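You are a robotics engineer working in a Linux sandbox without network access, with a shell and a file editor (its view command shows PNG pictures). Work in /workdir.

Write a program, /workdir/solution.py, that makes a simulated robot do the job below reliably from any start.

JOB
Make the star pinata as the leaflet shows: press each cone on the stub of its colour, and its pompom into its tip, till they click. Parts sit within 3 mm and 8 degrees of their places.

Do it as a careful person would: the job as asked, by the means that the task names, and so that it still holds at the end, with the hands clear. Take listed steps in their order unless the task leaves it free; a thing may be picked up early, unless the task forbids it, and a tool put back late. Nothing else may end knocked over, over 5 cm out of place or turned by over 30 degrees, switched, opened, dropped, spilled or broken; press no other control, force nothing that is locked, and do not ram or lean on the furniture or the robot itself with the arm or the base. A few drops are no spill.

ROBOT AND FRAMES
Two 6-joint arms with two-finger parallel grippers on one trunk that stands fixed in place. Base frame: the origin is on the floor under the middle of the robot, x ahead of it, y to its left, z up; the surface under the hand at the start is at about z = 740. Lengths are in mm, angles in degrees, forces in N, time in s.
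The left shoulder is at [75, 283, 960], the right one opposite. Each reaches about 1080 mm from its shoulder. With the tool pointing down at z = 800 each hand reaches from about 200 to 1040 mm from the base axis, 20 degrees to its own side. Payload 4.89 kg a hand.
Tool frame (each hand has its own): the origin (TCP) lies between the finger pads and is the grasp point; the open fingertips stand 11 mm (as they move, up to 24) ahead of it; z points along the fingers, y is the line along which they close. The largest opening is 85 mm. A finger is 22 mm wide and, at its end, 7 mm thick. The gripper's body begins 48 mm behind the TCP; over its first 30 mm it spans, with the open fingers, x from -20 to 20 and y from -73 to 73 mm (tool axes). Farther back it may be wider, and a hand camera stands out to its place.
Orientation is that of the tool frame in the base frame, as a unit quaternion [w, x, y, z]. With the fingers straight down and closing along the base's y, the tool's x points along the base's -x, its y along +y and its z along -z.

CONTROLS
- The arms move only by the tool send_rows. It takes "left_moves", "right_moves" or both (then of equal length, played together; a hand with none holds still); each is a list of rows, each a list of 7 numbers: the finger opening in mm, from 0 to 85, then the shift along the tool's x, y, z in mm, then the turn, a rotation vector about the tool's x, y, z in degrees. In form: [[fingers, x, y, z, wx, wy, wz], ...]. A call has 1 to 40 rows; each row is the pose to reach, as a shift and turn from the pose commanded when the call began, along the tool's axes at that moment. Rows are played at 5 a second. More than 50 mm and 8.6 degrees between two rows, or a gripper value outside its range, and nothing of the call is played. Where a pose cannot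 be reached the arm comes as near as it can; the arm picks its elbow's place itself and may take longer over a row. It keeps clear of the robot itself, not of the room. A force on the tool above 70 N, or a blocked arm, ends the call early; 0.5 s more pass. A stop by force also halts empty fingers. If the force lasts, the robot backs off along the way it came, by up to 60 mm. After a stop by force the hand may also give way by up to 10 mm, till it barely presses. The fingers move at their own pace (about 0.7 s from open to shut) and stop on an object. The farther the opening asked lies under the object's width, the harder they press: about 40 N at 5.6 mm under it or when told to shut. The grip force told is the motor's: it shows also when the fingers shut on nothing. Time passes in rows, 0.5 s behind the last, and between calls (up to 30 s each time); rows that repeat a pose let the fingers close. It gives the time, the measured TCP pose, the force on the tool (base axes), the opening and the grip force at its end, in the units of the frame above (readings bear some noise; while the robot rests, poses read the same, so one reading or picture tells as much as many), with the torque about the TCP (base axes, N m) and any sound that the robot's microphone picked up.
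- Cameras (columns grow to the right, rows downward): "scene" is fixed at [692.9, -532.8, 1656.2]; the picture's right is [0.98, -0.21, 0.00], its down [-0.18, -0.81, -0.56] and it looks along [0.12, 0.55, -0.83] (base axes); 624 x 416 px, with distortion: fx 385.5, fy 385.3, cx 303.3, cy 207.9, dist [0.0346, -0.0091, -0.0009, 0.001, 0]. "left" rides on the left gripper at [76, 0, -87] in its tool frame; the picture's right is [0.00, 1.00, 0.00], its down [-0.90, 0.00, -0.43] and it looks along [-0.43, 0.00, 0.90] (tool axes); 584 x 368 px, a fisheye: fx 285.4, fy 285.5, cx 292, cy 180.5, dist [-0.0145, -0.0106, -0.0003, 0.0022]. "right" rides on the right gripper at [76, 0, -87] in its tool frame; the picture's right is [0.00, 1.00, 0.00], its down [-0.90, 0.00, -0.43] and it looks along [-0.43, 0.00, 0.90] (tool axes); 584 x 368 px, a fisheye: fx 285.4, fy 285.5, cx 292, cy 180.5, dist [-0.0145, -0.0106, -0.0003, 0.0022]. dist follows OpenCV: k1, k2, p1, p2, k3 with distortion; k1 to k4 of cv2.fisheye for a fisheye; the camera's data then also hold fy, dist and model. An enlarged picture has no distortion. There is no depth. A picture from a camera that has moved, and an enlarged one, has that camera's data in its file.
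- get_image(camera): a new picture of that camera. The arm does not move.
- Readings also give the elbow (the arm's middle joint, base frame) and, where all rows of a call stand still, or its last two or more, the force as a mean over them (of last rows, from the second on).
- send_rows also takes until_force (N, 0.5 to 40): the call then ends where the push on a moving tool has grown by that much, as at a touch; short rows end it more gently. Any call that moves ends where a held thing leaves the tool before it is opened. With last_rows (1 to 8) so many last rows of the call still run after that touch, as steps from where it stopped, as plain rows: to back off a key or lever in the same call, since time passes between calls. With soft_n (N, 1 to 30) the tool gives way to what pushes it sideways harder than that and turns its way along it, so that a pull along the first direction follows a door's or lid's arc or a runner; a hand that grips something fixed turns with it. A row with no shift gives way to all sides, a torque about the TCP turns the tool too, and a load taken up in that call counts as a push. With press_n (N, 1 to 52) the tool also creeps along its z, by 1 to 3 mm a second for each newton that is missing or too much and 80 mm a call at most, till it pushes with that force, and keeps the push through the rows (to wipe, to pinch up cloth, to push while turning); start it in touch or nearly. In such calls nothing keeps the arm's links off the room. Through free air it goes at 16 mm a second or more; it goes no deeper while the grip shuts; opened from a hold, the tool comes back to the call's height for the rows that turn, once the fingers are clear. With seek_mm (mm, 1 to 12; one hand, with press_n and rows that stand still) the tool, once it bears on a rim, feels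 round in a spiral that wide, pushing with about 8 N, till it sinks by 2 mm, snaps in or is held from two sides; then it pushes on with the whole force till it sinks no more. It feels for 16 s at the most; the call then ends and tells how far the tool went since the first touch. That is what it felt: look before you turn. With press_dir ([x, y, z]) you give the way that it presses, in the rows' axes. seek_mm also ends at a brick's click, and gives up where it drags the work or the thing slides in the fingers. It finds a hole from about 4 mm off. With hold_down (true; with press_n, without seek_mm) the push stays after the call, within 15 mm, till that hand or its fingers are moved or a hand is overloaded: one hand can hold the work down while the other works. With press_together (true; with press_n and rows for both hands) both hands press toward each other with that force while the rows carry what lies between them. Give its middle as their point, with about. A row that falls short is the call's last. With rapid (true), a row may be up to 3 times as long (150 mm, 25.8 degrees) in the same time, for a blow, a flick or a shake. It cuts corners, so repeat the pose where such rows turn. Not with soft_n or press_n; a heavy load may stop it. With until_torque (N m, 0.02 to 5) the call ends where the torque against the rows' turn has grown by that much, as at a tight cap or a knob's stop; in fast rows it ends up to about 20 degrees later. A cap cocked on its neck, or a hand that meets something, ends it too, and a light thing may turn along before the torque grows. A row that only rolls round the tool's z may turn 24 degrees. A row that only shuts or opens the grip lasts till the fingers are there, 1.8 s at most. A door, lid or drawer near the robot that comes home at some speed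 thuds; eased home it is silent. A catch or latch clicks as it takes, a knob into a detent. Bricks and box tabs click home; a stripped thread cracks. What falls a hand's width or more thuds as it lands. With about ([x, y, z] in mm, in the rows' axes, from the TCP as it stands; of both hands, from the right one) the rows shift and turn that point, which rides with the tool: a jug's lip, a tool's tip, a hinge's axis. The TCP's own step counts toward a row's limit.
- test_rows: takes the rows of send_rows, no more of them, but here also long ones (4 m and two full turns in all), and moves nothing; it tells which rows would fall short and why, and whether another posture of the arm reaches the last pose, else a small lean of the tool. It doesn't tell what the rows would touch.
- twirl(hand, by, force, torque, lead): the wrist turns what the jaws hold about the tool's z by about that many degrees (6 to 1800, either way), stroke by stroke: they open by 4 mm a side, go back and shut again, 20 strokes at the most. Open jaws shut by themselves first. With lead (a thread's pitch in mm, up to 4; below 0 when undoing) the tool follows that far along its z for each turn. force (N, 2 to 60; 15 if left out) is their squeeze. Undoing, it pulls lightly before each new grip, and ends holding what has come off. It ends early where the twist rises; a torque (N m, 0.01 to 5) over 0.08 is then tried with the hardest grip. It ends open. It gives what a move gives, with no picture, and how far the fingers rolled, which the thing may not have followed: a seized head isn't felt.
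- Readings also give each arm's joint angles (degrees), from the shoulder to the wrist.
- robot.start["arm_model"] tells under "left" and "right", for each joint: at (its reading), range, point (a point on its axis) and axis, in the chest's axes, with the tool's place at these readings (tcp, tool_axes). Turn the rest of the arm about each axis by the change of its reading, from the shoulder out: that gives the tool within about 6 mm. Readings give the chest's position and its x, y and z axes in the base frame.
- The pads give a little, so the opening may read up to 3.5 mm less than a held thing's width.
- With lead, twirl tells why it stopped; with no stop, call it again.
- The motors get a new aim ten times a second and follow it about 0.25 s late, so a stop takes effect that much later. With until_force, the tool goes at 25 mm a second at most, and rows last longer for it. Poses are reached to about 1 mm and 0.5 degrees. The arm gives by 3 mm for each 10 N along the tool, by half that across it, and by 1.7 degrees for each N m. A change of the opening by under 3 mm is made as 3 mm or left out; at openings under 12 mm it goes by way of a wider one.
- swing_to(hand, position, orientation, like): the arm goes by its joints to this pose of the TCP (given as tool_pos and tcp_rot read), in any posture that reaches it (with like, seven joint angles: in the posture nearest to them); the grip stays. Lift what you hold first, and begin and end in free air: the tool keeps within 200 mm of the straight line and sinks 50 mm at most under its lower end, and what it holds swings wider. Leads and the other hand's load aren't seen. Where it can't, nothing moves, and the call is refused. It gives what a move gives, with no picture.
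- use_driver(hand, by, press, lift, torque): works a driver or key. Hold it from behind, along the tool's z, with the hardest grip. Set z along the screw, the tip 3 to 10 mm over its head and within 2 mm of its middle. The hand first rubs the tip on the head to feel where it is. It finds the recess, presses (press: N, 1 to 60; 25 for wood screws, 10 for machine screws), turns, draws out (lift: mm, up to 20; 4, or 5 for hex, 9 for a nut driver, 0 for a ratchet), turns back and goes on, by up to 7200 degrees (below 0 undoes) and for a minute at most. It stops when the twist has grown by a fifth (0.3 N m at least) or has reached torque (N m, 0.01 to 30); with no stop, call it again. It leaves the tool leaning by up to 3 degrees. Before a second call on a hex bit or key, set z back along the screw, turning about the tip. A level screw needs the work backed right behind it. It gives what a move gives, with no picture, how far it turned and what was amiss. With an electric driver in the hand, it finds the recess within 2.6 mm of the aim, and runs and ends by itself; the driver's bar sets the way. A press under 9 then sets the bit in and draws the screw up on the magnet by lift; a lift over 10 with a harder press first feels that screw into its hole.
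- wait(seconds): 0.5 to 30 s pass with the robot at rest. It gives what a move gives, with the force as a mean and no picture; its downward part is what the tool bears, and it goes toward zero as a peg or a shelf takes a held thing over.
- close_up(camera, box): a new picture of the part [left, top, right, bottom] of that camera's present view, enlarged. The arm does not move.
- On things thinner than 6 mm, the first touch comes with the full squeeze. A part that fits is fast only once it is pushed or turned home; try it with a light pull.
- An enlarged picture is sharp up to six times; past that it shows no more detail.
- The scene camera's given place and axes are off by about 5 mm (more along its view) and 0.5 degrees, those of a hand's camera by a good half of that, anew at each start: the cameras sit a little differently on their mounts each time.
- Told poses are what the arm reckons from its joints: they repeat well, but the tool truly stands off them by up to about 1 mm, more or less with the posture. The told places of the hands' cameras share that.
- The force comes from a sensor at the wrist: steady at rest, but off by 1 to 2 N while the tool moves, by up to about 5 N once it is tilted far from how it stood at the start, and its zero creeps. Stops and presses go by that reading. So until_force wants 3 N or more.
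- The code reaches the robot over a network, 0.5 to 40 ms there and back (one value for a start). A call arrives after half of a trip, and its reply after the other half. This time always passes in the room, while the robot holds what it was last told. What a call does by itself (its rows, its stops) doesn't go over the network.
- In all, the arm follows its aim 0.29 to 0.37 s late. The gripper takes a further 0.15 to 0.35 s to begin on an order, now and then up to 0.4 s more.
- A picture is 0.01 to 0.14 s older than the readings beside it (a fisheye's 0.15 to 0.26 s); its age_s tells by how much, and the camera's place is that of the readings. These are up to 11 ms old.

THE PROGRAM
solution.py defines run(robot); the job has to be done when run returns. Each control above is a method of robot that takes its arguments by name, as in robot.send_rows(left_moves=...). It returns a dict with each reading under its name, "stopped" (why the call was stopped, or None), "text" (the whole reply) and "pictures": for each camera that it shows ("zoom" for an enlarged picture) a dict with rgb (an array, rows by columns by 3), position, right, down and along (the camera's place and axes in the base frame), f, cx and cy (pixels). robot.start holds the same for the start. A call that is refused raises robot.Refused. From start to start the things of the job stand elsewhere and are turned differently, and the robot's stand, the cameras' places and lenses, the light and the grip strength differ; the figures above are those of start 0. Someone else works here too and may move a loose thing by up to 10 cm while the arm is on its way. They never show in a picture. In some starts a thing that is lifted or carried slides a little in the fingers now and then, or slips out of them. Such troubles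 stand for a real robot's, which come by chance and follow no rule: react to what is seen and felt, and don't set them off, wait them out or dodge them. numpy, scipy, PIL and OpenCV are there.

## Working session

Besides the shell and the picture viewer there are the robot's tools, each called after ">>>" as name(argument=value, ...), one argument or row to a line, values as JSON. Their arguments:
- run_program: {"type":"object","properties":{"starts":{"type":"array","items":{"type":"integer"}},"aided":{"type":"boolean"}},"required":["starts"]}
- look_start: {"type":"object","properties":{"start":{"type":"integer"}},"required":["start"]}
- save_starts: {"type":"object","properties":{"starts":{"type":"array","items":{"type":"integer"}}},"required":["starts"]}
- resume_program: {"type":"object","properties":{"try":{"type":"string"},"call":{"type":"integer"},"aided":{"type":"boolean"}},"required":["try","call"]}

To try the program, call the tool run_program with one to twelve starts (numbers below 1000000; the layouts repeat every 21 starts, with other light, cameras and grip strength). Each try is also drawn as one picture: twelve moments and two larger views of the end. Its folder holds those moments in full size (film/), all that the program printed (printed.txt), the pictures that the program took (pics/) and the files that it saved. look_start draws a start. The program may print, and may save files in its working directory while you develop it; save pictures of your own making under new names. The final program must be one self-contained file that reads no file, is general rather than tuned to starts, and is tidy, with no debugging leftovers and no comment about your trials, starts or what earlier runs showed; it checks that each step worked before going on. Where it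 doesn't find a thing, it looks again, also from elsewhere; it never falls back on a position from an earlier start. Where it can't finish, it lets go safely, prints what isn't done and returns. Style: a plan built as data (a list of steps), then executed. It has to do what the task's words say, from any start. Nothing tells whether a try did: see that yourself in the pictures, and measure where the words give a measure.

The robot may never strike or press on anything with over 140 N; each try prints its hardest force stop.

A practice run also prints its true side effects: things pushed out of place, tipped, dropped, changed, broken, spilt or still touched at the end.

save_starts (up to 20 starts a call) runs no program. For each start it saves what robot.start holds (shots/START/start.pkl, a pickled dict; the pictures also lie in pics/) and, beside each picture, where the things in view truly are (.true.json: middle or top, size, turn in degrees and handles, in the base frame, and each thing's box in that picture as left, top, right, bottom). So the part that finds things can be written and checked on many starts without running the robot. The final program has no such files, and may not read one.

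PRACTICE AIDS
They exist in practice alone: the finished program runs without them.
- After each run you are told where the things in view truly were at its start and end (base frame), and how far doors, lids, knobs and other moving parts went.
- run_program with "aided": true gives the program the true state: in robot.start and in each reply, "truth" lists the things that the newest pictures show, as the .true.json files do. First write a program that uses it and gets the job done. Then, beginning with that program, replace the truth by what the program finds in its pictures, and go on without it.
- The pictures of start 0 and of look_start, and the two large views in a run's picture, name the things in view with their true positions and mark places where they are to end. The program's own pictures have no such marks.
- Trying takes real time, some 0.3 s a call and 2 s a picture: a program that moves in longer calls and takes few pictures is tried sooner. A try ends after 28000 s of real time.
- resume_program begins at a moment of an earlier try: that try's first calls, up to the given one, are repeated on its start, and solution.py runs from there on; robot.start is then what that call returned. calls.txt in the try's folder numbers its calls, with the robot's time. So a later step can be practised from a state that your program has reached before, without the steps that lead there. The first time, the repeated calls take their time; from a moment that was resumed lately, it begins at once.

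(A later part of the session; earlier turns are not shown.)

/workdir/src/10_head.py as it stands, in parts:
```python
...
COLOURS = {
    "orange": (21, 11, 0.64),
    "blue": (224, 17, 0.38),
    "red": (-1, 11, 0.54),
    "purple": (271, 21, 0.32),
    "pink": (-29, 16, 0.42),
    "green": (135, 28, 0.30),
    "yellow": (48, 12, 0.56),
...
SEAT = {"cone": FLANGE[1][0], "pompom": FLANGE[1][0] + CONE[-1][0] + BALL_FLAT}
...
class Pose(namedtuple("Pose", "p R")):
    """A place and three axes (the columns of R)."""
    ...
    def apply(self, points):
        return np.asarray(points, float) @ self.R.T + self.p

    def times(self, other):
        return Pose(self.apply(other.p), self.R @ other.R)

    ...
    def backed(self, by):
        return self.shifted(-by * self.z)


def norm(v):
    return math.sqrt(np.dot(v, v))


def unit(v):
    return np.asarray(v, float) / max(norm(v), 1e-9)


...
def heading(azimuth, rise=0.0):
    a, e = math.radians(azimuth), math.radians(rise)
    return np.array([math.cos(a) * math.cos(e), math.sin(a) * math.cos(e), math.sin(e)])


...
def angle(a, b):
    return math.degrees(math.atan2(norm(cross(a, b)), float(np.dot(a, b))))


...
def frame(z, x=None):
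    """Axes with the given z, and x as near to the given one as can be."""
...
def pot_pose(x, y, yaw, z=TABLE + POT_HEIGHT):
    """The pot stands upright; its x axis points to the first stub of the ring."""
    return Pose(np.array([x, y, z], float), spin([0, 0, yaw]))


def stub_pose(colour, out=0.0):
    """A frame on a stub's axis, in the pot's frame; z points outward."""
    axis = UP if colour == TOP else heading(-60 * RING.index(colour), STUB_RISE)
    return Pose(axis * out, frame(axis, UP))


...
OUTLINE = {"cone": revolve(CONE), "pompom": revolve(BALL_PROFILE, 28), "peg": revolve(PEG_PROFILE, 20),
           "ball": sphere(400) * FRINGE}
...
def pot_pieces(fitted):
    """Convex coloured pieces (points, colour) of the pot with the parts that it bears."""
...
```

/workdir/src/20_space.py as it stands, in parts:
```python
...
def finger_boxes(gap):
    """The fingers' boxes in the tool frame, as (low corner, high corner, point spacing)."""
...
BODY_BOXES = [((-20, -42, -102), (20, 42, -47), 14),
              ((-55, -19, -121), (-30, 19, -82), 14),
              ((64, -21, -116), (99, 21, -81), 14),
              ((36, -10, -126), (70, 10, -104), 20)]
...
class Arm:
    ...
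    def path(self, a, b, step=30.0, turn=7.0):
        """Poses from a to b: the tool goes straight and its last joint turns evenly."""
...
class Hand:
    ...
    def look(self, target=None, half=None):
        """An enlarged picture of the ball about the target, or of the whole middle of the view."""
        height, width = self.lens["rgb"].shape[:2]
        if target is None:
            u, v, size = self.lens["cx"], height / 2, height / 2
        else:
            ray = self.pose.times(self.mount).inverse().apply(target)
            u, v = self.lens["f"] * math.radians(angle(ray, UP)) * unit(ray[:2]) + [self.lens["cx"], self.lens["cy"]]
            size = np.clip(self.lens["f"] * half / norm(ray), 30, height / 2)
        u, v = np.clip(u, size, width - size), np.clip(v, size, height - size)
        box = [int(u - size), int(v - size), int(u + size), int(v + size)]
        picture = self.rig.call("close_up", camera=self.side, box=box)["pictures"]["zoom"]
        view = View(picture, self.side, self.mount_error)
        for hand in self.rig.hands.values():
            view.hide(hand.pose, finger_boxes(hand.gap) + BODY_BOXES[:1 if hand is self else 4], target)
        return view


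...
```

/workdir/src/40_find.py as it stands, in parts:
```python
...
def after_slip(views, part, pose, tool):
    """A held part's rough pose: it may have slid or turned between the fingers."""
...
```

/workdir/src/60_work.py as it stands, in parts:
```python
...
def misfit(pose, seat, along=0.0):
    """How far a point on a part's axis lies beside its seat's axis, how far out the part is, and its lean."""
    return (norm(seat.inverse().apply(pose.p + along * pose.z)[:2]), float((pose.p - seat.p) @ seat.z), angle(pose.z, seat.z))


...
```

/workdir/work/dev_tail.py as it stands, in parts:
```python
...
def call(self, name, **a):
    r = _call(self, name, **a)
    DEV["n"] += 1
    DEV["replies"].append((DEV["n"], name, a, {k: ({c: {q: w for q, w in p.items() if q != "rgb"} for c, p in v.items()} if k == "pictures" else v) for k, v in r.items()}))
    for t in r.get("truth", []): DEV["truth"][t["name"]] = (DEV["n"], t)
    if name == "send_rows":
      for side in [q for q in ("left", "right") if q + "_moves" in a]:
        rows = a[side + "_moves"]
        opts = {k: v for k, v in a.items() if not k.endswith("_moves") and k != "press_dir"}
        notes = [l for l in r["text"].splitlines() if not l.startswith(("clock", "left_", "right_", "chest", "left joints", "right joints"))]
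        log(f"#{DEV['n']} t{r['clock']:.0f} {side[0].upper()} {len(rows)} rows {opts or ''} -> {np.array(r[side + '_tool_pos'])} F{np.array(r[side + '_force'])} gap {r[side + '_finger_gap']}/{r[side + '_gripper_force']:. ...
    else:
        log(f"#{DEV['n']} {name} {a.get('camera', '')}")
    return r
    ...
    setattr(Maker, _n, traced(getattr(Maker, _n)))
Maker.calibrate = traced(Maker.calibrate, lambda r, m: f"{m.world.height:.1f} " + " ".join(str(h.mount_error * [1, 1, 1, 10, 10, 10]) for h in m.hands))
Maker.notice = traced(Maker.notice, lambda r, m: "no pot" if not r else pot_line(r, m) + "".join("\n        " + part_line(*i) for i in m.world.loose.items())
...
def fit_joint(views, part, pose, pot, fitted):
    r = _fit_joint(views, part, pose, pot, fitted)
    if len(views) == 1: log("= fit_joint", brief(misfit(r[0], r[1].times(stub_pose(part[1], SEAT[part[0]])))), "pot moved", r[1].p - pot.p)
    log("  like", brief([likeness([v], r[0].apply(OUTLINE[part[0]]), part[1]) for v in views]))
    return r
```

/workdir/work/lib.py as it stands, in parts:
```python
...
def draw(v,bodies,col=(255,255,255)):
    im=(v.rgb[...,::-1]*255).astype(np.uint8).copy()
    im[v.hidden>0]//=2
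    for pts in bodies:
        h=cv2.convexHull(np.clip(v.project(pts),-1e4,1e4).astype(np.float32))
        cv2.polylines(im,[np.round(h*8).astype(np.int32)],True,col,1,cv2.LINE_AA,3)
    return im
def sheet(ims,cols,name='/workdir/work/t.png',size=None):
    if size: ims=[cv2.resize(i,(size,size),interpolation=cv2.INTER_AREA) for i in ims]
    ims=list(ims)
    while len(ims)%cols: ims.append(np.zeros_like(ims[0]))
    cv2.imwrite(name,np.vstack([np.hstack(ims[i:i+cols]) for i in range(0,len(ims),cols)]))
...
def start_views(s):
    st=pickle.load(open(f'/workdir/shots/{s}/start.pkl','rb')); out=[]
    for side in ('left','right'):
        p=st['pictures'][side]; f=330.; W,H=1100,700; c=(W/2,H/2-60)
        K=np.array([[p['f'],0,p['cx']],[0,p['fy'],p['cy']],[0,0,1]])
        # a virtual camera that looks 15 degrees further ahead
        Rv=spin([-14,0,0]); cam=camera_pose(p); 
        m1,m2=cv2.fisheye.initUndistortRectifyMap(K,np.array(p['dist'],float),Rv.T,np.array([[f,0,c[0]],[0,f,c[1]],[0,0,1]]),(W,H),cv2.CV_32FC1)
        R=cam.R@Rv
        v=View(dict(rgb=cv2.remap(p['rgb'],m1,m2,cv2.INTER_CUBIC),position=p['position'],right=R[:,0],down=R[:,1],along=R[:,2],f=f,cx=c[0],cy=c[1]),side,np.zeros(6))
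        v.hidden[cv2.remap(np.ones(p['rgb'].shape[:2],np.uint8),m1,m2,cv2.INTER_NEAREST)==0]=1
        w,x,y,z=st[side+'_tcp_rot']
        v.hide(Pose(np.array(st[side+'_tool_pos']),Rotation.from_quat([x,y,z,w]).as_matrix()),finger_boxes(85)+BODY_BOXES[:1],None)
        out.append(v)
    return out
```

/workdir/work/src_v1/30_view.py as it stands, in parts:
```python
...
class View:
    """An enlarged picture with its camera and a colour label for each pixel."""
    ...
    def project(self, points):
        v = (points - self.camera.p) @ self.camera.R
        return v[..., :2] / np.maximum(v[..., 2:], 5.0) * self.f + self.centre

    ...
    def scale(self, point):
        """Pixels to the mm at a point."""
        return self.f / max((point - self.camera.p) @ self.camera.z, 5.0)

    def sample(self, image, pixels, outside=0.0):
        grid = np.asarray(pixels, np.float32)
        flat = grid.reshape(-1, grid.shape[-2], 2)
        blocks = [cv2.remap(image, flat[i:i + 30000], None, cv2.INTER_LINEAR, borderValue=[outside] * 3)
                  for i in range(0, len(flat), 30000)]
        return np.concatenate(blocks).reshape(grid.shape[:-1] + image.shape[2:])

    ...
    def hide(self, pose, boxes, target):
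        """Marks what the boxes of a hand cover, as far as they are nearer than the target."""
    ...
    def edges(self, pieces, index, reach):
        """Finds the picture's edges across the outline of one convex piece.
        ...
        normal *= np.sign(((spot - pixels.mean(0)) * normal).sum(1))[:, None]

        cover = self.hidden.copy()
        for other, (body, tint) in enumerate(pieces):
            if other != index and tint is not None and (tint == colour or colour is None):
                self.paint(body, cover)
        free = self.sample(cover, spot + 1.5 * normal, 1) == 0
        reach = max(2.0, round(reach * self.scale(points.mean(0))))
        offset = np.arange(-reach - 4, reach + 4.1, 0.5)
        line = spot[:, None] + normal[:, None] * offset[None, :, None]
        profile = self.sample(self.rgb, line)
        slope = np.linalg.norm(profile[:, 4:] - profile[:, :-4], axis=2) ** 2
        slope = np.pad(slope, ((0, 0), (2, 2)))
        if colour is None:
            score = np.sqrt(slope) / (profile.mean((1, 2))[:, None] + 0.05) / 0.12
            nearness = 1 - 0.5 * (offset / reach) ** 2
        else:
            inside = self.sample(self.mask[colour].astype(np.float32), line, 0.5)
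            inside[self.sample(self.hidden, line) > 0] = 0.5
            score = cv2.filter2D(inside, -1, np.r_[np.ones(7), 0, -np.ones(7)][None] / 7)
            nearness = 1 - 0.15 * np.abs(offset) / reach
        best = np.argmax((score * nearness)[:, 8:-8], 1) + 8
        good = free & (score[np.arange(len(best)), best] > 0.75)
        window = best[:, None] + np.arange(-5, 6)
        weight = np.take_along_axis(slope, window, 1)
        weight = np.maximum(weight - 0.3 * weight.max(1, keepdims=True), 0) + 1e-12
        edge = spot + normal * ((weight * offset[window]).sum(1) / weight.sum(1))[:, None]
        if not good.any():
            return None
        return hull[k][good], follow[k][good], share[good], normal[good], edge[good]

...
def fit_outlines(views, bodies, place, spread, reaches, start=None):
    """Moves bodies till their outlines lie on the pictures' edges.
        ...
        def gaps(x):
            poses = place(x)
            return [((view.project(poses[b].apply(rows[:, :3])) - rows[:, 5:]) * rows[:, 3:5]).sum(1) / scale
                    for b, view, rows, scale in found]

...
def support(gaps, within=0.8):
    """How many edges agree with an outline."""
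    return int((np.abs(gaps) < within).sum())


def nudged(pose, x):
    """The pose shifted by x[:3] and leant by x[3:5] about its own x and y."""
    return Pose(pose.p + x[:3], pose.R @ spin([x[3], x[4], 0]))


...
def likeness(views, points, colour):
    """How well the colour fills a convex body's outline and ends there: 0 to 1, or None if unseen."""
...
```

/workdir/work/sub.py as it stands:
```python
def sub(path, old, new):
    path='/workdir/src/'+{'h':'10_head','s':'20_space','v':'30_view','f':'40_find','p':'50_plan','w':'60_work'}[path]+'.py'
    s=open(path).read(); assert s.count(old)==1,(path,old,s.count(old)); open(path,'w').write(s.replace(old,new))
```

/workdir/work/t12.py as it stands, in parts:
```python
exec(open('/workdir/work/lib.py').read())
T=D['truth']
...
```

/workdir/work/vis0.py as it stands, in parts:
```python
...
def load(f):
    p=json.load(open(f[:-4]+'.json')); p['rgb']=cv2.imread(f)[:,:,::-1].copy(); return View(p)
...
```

View /workdir/work/t.png

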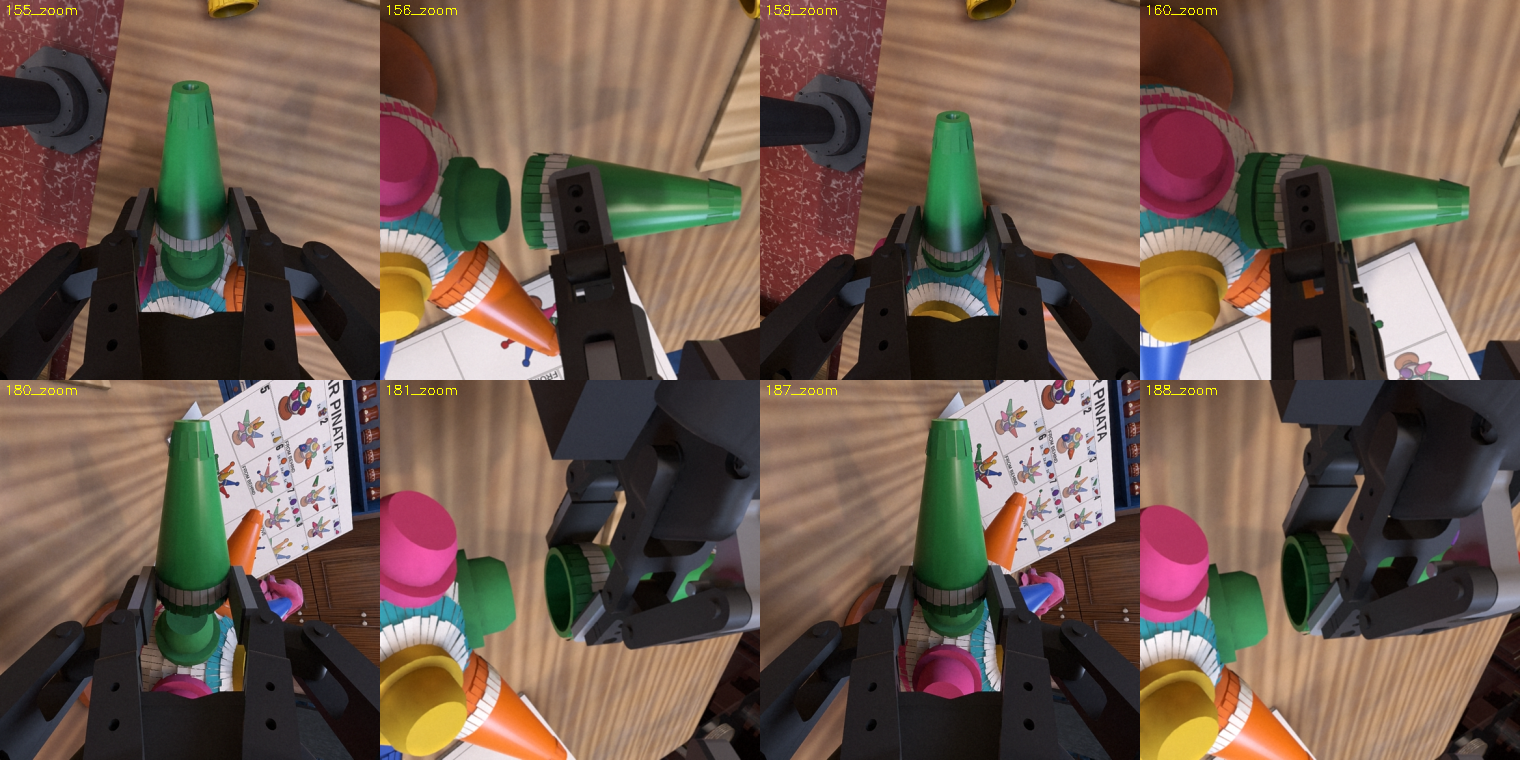

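```bash
cd /workdir; cat > work/replay.py <<'EOF'
exec(open('/workdir/work/lib.py').read())
import os
def unplain(x):
    if isinstance(x, tuple) and len(x) == 3 and isinstance(x[0], str) and x[0] == "__pose": return Pose(x[1], x[2])
    if isinstance(x, dict): return {k: unplain(v) for k, v in x.items()}
    if type(x) in (list, tuple): return type(x)(unplain(v) for v in x)
    return x
class Run:
    def __init__(s,name):
        s.dir=f'/workdir/runs/{name}'
        s.rep={n:(nm,a,r) for n,nm,a,r in pickle.load(open(s.dir+'/replies.pkl','rb'))}
        s.pic=dict(zip([n for n in sorted(s.rep) if s.rep[n][0]=='close_up'],sorted(glob.glob(s.dir+'/pics/*_zoom.png'),key=lambda f:int(os.path.basename(f).split('_')[0]))))
        s.states=[unplain(pickle.load(open(f,'rb'))) for f in sorted(glob.glob(s.dir+'/state_*.pkl'))]
        s.err={k:h['mount_error'] for k,h in s.states[-1]['hands'].items()}
        s.notes=unplain(pickle.load(open(s.dir+'/notes.pkl','rb'))) if os.path.exists(s.dir+'/notes.pkl') else []
    def hand(s,side,n):
        st=next((s.rep[k][2] for k in range(n,0,-1) if k in s.rep and side+'_tool_pos' in s.rep[k][2]),None) or s.states[0]['state']
        w,x,y,z=st[side+'_tcp_rot']
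        return Pose(np.array(st[side+'_tool_pos']),Rotation.from_quat([x,y,z,w]).as_matrix()),st[side+'_finger_gap']
    def view(s,n,target=None):
        nm,a,r=s.rep[n]; side=a['camera']
        v=View(dict(r['pictures']['zoom'],rgb=cv2.imread(s.pic[n])[...,::-1]),side,s.err[side]); v.n=n
        for q in ('left','right'):
            pose,gap=s.hand(q,n); v.hide(pose,finger_boxes(gap)+BODY_BOXES[:1 if q==side else 4],target)
        return v
    def truth(s,n,name):
        for k in range(n,0,-1):
            for t in (s.rep[k][2].get('truth',[]) if k in s.rep else []):
                if t['name']==name: return t
    def state(s,n): return [x for x in s.states if x['n']<n][-1]
def show_edges(v,pieces,reach=1.2):
    im=draw(v,[p for p,c in pieces])
    for i in range(len(pieces)):
        h=v.edges(pieces,i,reach)
        if h:
            for e in h[4]: cv2.circle(im,tuple(np.round(e).astype(int)),2,(0,0,255),-1)
    return im
EOF
cat > work/t11.py <<'EOF'
exec(open('/workdir/work/replay.py').read())
R=Run('024_start0'); part=('cone','green'); fitted=[('cone','orange'),('cone','blue')]
pot=pot_pose(753.8,18.8,-79.4+120,831.1)
seat=pot.times(stub_pose('green',SEAT['cone']))
tool,_=R.hand('left',129)
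pose=Pose(np.array([735.9,113.3,874.2]),frame(heading(101,25))).backed(45.9)
ims=[]
for start in ('plain','slip'):
    views=[R.view(n,seat.p+seat.z*30) for n in (129,130)]
    p=after_slip(views,part,pose,tool) if start=='slip' else pose
    print('start',p.p-pose.p,angle(p.z,pose.z))
    q,P=fit_joint(views,part,p,pot,fitted)
    print(q.p+q.z*45.9,misfit(q,P.times(stub_pose('green',SEAT['cone']))),P.p,views[1].camera.p-views[1].told.p)
    pieces=[(q.apply(OUTLINE['cone']),'green')]+[(P.apply(a),c) for a,c in pot_pieces(fitted)]
    ims+=[show_edges(v,pieces) for v in views]
print(ims[0].shape)
sheet(ims,2,size=600)
EOF
python work/t11.py
```

```text
start [0. 0. 0.] 0.0
[735.93 114.39 876.35] (1.2870241703441605, 3.2628524284096767, 1.028966511310891) [753.8  18.8 831.1] [-3.29 -1.91  0.78]
start [0. 0. 0.] 0.0
[735.93 114.39 876.35] (1.2870241703441605, 3.2628524284096767, 1.028966511310891) [753.8  18.8 831.1] [-3.29 -1.91  0.78]
(584, 584, 3)
```

View /workdir/work/t.png

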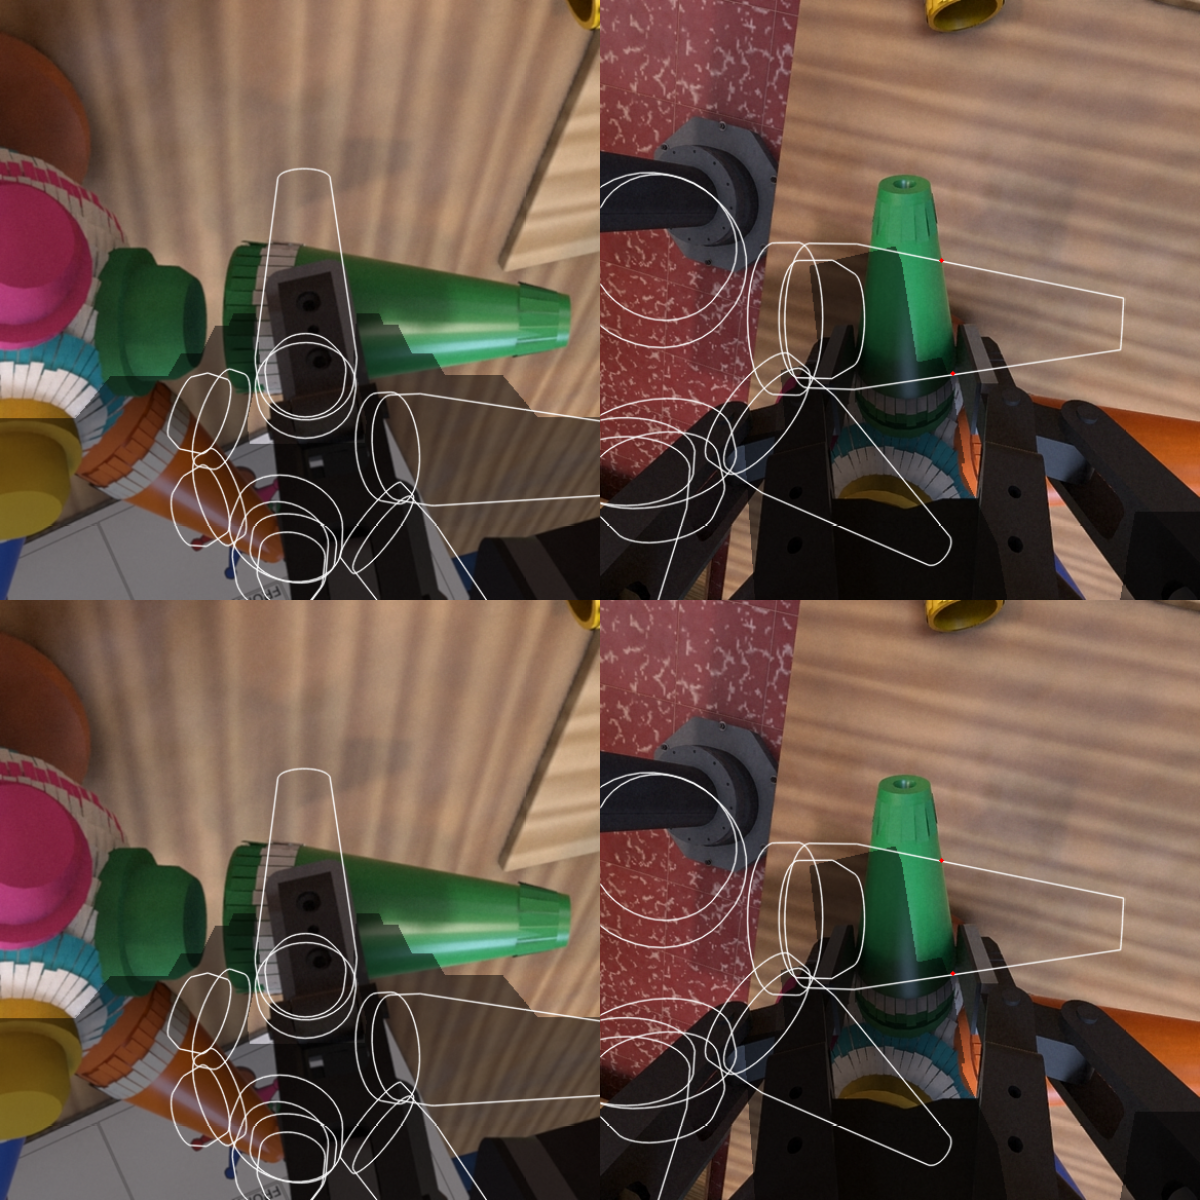

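```bash
cd /workdir; python - <<'EOF'
s=open('work/replay.py').read()
s=s.replace("s.pic=dict(zip([n for n in sorted(s.rep) if s.rep[n][0]=='close_up'],sorted(glob.glob(s.dir+'/pics/*_zoom.png'),key=lambda f:int(os.path.basename(f).split('_')[0]))))",
"s.pic=dict(zip([n for n in sorted(s.rep) if s.rep[n][0]=='close_up'][::-1],sorted(glob.glob(s.dir+'/pics/*_zoom.png'),key=lambda f:int(os.path.basename(f).split('_')[0]))[::-1]))")
open('work/replay.py','w').write(s)
s=open('work/t11.py').read()
s=s.replace("for start in ('plain','slip'):","for start in ('slip',):").replace("size=600","size=750")
open('work/t11.py','w').write(s)
EOF
python work/t11.py
```

```text
start [ 1.54 -6.69 -1.39] 0.0
[736.3  112.8  875.64] (1.060962559541417, 1.3348057909336293, 0.27008728506519253) [753.64  18.91 831.13] [-3.17 -2.92  0.97]
(584, 584, 3)
```

View /workdir/work/t.png

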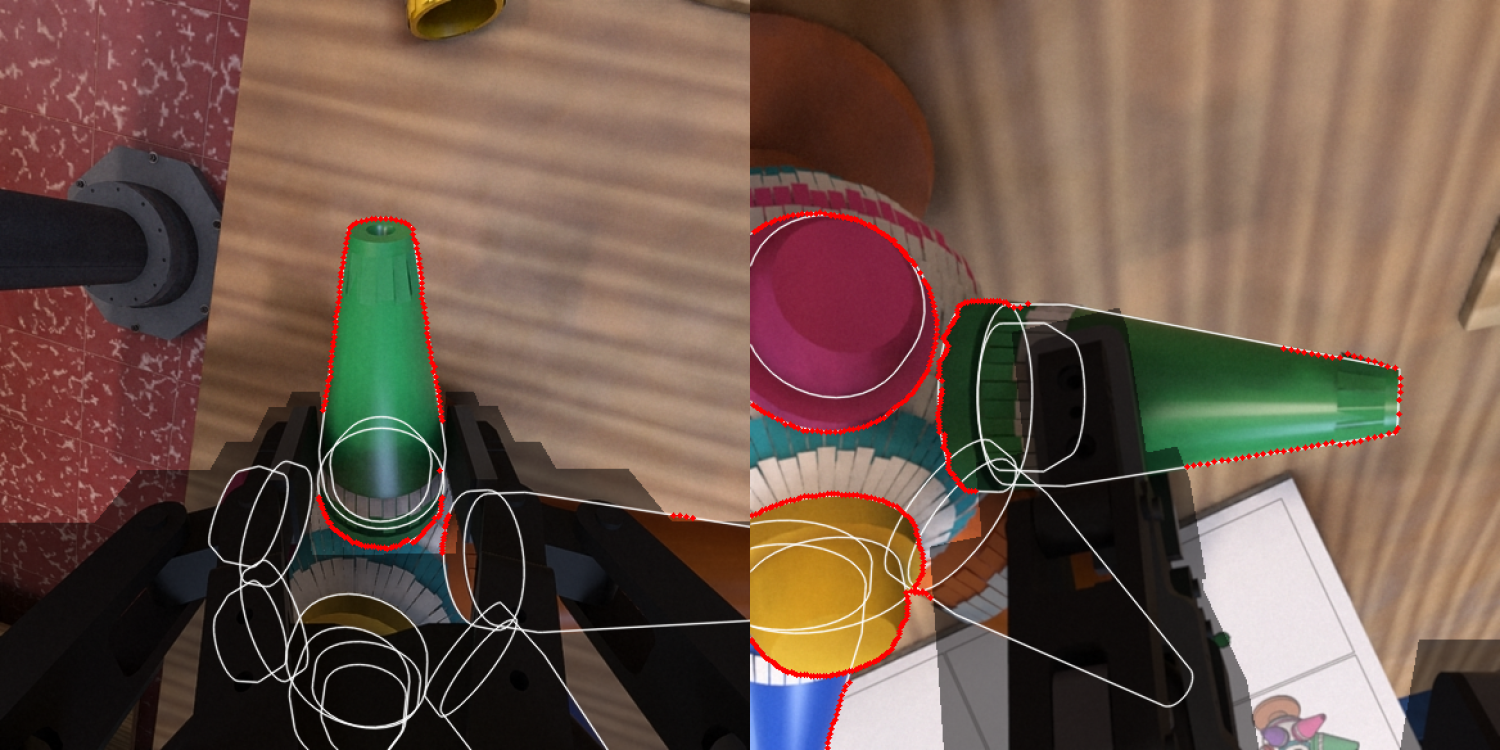

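```bash
cd /workdir; cat >> work/t11.py <<'EOF'
v=views[1]
im=(v.rgb[...,::-1]*255).astype(np.uint8).copy(); m=im.copy(); m[v.mask['green']>0]=(255,255,255)
a=np.vstack([im[215:320,290:540],m[215:320,290:540]]); cv2.imwrite('/workdir/work/t.png',cv2.resize(a,None,fx=5,fy=5,interpolation=cv2.INTER_NEAREST))
hsv=cv2.cvtColor(v.rgb,cv2.COLOR_RGB2HSV)
for y in range(244,268): print(y,(v.rgb[y,350]*255).round(),hsv[y,350].round(2),v.mask['green'][y,350])
EOF
python work/t11.py
```

```text
start [ 1.54 -6.69 -1.39] 0.0
[736.3  112.8  875.64] (1.060962559541417, 1.3348057909336293, 0.27008728506519253) [753.64  18.91 831.13] [-3.17 -2.92  0.97]
(584, 584, 3)
244 [156. 127. 105.] [25.88  0.33  0.61] 0
245 [154. 127. 106.] [26.25  0.31  0.6 ] 0
246 [155. 126. 105.] [25.2   0.32  0.61] 0
247 [155. 128. 106.] [26.94  0.32  0.61] 0
248 [154. 127. 106.] [26.25  0.31  0.6 ] 0
249 [156. 130. 107.] [28.16  0.31  0.61] 0
250 [155. 129. 107.] [27.5   0.31  0.61] 0
251 [157. 131. 109.] [27.5   0.31  0.62] 0
252 [156. 128. 108.] [25.    0.31  0.61] 0
253 [153. 124. 105.] [23.75  0.31  0.6 ] 0
254 [155. 129. 108.] [26.81  0.3   0.61] 0
255 [151. 128. 106.] [29.33  0.3   0.59] 0
256 [129. 113.  87.] [37.14  0.33  0.51] 0
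257 [95. 88. 58.] [48.65  0.39  0.37] 0
258 [70. 72. 41.] [63.87  0.43  0.28] 0
259 [58. 68. 35.] [78.18  0.49  0.27] 0
260 [52. 67. 35.] [88.13  0.48  0.26] 0
261 [48. 67. 32.] [92.57  0.52  0.26] 0
262 [45. 66. 32.] [97.06  0.52  0.26] 0
263 [41. 65. 31.] [102.35   0.52   0.25] 0
264 [40. 67. 31.] [105.     0.54   0.26] 0
265 [42. 70. 33.] [105.41   0.53   0.27] 0
266 [42. 70. 34.] [106.67   0.51   0.27] 1
267 [40. 70. 33.] [108.65   0.53   0.27] 1
```

View /workdir/work/t.png

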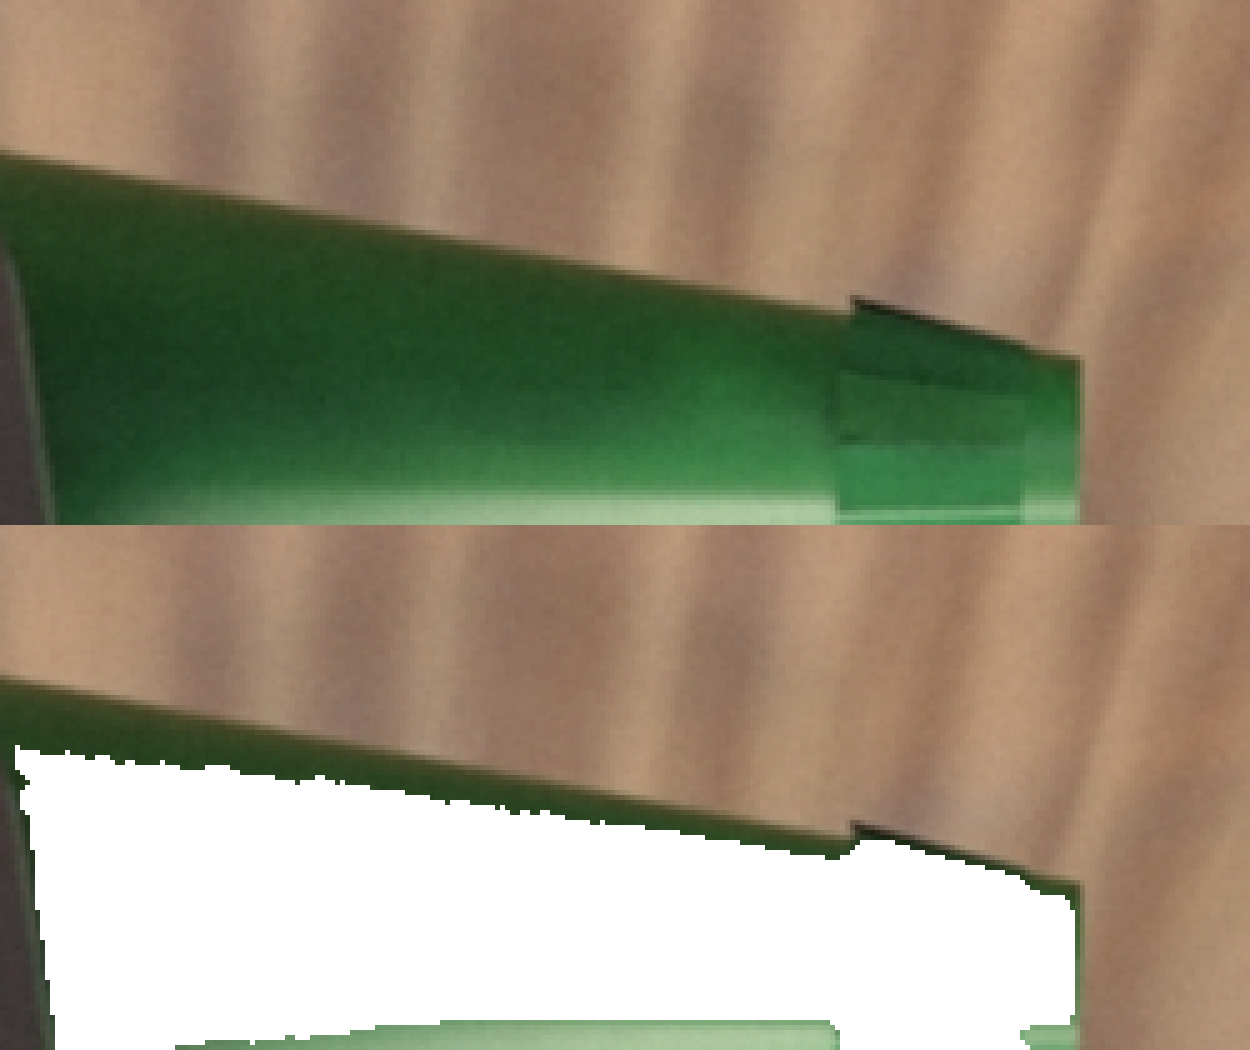

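```bash
cd /workdir; ls runs | tr '\n' ' '; ls runs/*/replies.pkl; cat > work/t12.py <<'EOF'
# edge statistics on loose cones and the pot, from recorded views with truth
exec(open('/workdir/work/replay.py').read())
stats={}
ims=[]
for name in sys.argv[1:]:
    R=Run(name)
    for n in sorted(R.pic):
        v=R.view(n)
        for t in R.rep[n][2].get('truth',[]):
            if t['name'].endswith(' cone'):
                c=t['name'].split()[0]
                if t['centre'][2]>800: continue
                a=heading(t['yaw']-90,90-t['tilt']); P=Pose(np.array(t['centre'])-45.9*a,frame(a))
                if v.scale(P.p)<1.5 or (likeness([v],P.apply(OUTLINE['cone']),c) or 0)<0.5: continue
                pieces=[(P.apply(OUTLINE['cone']),c)]
                f=fit_outlines([v],[[(OUTLINE['cone'],c)]],lambda x:[nudged(P,x)],[3,3,3,5,5],(7,4,2,1.2))
                Q=nudged(P,f.x)
                stats.setdefault(c,[]).append([len(f.gaps[0]),support(f.gaps[0],0.5),norm(Q.p+45.9*Q.z-t['centre']),(Q.p+45.9*Q.z-t['centre'])@v.camera.z,angle(Q.z,P.z),likeness([v],Q.apply(OUTLINE['cone']),c)])
for c,s in stats.items(): print(c,len(s),np.mean(s,0))
EOF
python work/t12.py 024_start0 $(ls -d runs/01[3-9]*/replies.pkl | cut -d/ -f2 | head -3)
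```

```text
002_start1 003_start0 004_start4 005_start4 006_start4 007_start4 008_start4 009_start4 010_start4 011_start0 012_start0 013_start0 014_start0 015_start0 016_start0 017_start0 018_start0 019_start0 020_start0 021_start0 022_start0 023_start0 024_start0 025_start0 026_start0 runs/012_start0/replies.pkl
runs/013_start0/replies.pkl
runs/019_start0/replies.pkl
runs/020_start0/replies.pkl
runs/021_start0/replies.pkl
runs/022_start0/replies.pkl
runs/023_start0/replies.pkl
runs/024_start0/replies.pkl
runs/025_start0/replies.pkl
runs/026_start0/replies.pkl
orange 11 [113.    97.64   4.66   1.11   2.1    0.73]
pink 16 [103.25  89.25   3.93  -0.83   2.4    0.84]
purple 13 [105.92  92.54   2.48  -0.86   1.19   0.82]
yellow 5 [108.6  100.     2.98  -2.17   1.58   0.79]
blue 8 [117.62 105.75   4.18   1.53   2.72   0.8 ]
green 5 [123.2  107.4    1.48  -0.35   0.87   0.76]
red 4 [119.5  106.     2.11  -0.17   1.13   0.87]
```

```bash
cd /workdir; python - <<'EOF'
exec(open('work/sub.py').read())
sub('h','"green": (135, 28, 0.30),','"green": (122, 42, 0.30),')
sub('v','''        offset = np.arange(-reach - 4, reach + 4.1, 0.5)
''','''        shade = round(3 * self.scale(points.mean(0)))  # a shaded rim may lose its colour this far in
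        offset = np.arange(-reach - 4 - shade, reach + 4.1, 0.5)
''')
sub('v','''            inside = self.sample(self.mask[colour].astype(np.float32), line, 0.5)
''','''            inside = self.sample(self.mask[colour].astype(np.float32), line, 0.5)
            last = np.maximum.accumulate(np.where(inside > 0.9, np.arange(len(offset)), -len(offset)), 1)
            tint = np.take_along_axis(profile, np.maximum(last, 0)[..., None], 1)
            alike = np.linalg.norm(profile - tint, axis=2) < np.minimum(0.1, 0.35 * np.linalg.norm(tint, axis=2))
            inside[alike & (np.arange(len(offset)) - last < 2 * shade)] = 1
''')
sub('v','''        best = np.argmax((score * nearness)[:, 8:-8], 1) + 8
''','''        best = np.argmax((score * nearness)[:, 8 + 2 * shade:-8], 1) + 8 + 2 * shade
''')
EOF
python work/t12.py 024_start0 $(ls -d runs/01[3-9]*/replies.pkl | cut -d/ -f2 | head -3); python work/t11.py | head -2
```

```text
orange 11 [111.91  96.64   5.46   1.79   2.73   0.73]
pink 16 [105.75  95.69   3.17  -2.39   2.36   0.82]
purple 13 [106.31  98.15   3.    -2.45   1.24   0.81]
yellow 5 [110.8  104.4    3.11  -2.44   1.35   0.79]
blue 8 [119.75 108.75   4.44   1.14   3.73   0.79]
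green 5 [127.2  111.2    2.98  -2.5    1.53   0.79]
red 4 [122.25 104.25   3.29  -3.13   0.28   0.86]
start [0. 0. 0.] 0.0
[736.26 112.81 875.58] (0.9651245677847017, 1.4443185186798881, 0.21207002861819113) [753.66  18.8  831.1 ] [-3.09 -3.    0.89]
```

```bash
cd /workdir; cat > work/t13.py <<'EOF'
exec(open('/workdir/work/replay.py').read())
rows=[]
for name in sys.argv[1:]:
    R=Run(name)
    for n in sorted(R.pic):
        v=R.view(n)
        for t in R.rep[n][2].get('truth',[]):
            if t['name'].endswith(' cone'):
                c=t['name'].split()[0]
                if t['centre'][2]>800: continue
                a=heading(t['yaw']-90,90-t['tilt']); P=Pose(np.array(t['centre'])-45.9*a,frame(a))
                if v.scale(P.p)<1.5 or (likeness([v],P.apply(OUTLINE['cone']),c) or 0)<0.7: continue
                ray=frame(P.p+45*P.z-v.camera.p)
                place=lambda x:[nudged(P,np.r_[ray@x[:3],x[3:]])]
                f=fit_outlines([v],[[(OUTLINE['cone'],c)]],place,[2,2,0.01,1,1],(4,2,1.2)); Q=place(f.x)[0]
                pts=OUTLINE['cone']; h=v.edges([(Q.apply(pts),c)],0,1.5)
                if not h: continue
                a,b,sh,nr,e=h; q=pts[a]+(pts[b]-pts[a])*sh[:,None]; w=Q.apply(q)
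                g=((e-v.project(w))*nr).sum(1)/np.array([v.scale(x) for x in w])
                ax=v.project(Q.p+Q.z*90)-v.project(Q.p); ax=unit(ax)
                rows.append(np.c_[q[:,2],g,nr@ax,np.full(len(g),list(COLOURS).index(c)),np.full(len(g),v.scale(P.p))])
rows=np.vstack(rows); side=np.abs(rows[:,2])<0.4
for lo,hi in zip(range(0,92,6),range(6,98,6)):
    k=side&(rows[:,0]>=lo)&(rows[:,0]<hi); print(lo,hi,k.sum(),np.percentile(rows[k,1],[25,50,75]) if k.any() else '')
print('base',np.percentile(rows[rows[:,2]<-0.8,1],[25,50,75]),'tip',np.percentile(rows[rows[:,2]>0.8,1],[25,50,75]))
for i,c in enumerate(COLOURS):
    k=side&(rows[:,0]>25)&(rows[:,0]<70)&(rows[:,3]==i); print(c,k.sum(),np.median(rows[k,1]))
EOF
python work/t13.py 024_start0 013_start0 019_start0 020_start0 021_start0 022_start0 023_start0
```

```text
0 6 531 [-0.04  0.42  0.78]
6 12 207 [-0.4   0.12  0.49]
12 18 527 [-0.14  0.23  0.56]
18 24 653 [0.15 0.3  0.52]
24 30 784 [0.12 0.27 0.48]
30 36 791 [0.1  0.21 0.42]
36 42 783 [0.08 0.19 0.36]
42 48 816 [0.05 0.17 0.34]
48 54 807 [0.03 0.13 0.27]
54 60 832 [-0.    0.08  0.22]
60 66 806 [-0.03  0.07  0.19]
66 72 840 [-0.05  0.04  0.14]
72 78 835 [-0.09  0.03  0.19]
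78 84 770 [0.   0.17 0.39]
84 90 730 [-0.1   0.03  0.16]
90 96 225 [-0.29 -0.14 -0.02]
base [-0.01  0.1   0.33] tip [-0.36 -0.03  0.1 ]
orange 791 0.22375940555510504
blue 865 0.11661183165409265
red 349 0.13284348854902212
purple 1247 0.07601166219040116
pink 1913 0.12917248526333627
green 436 0.15453295790511423
yellow 439 0.17208090805575194
```

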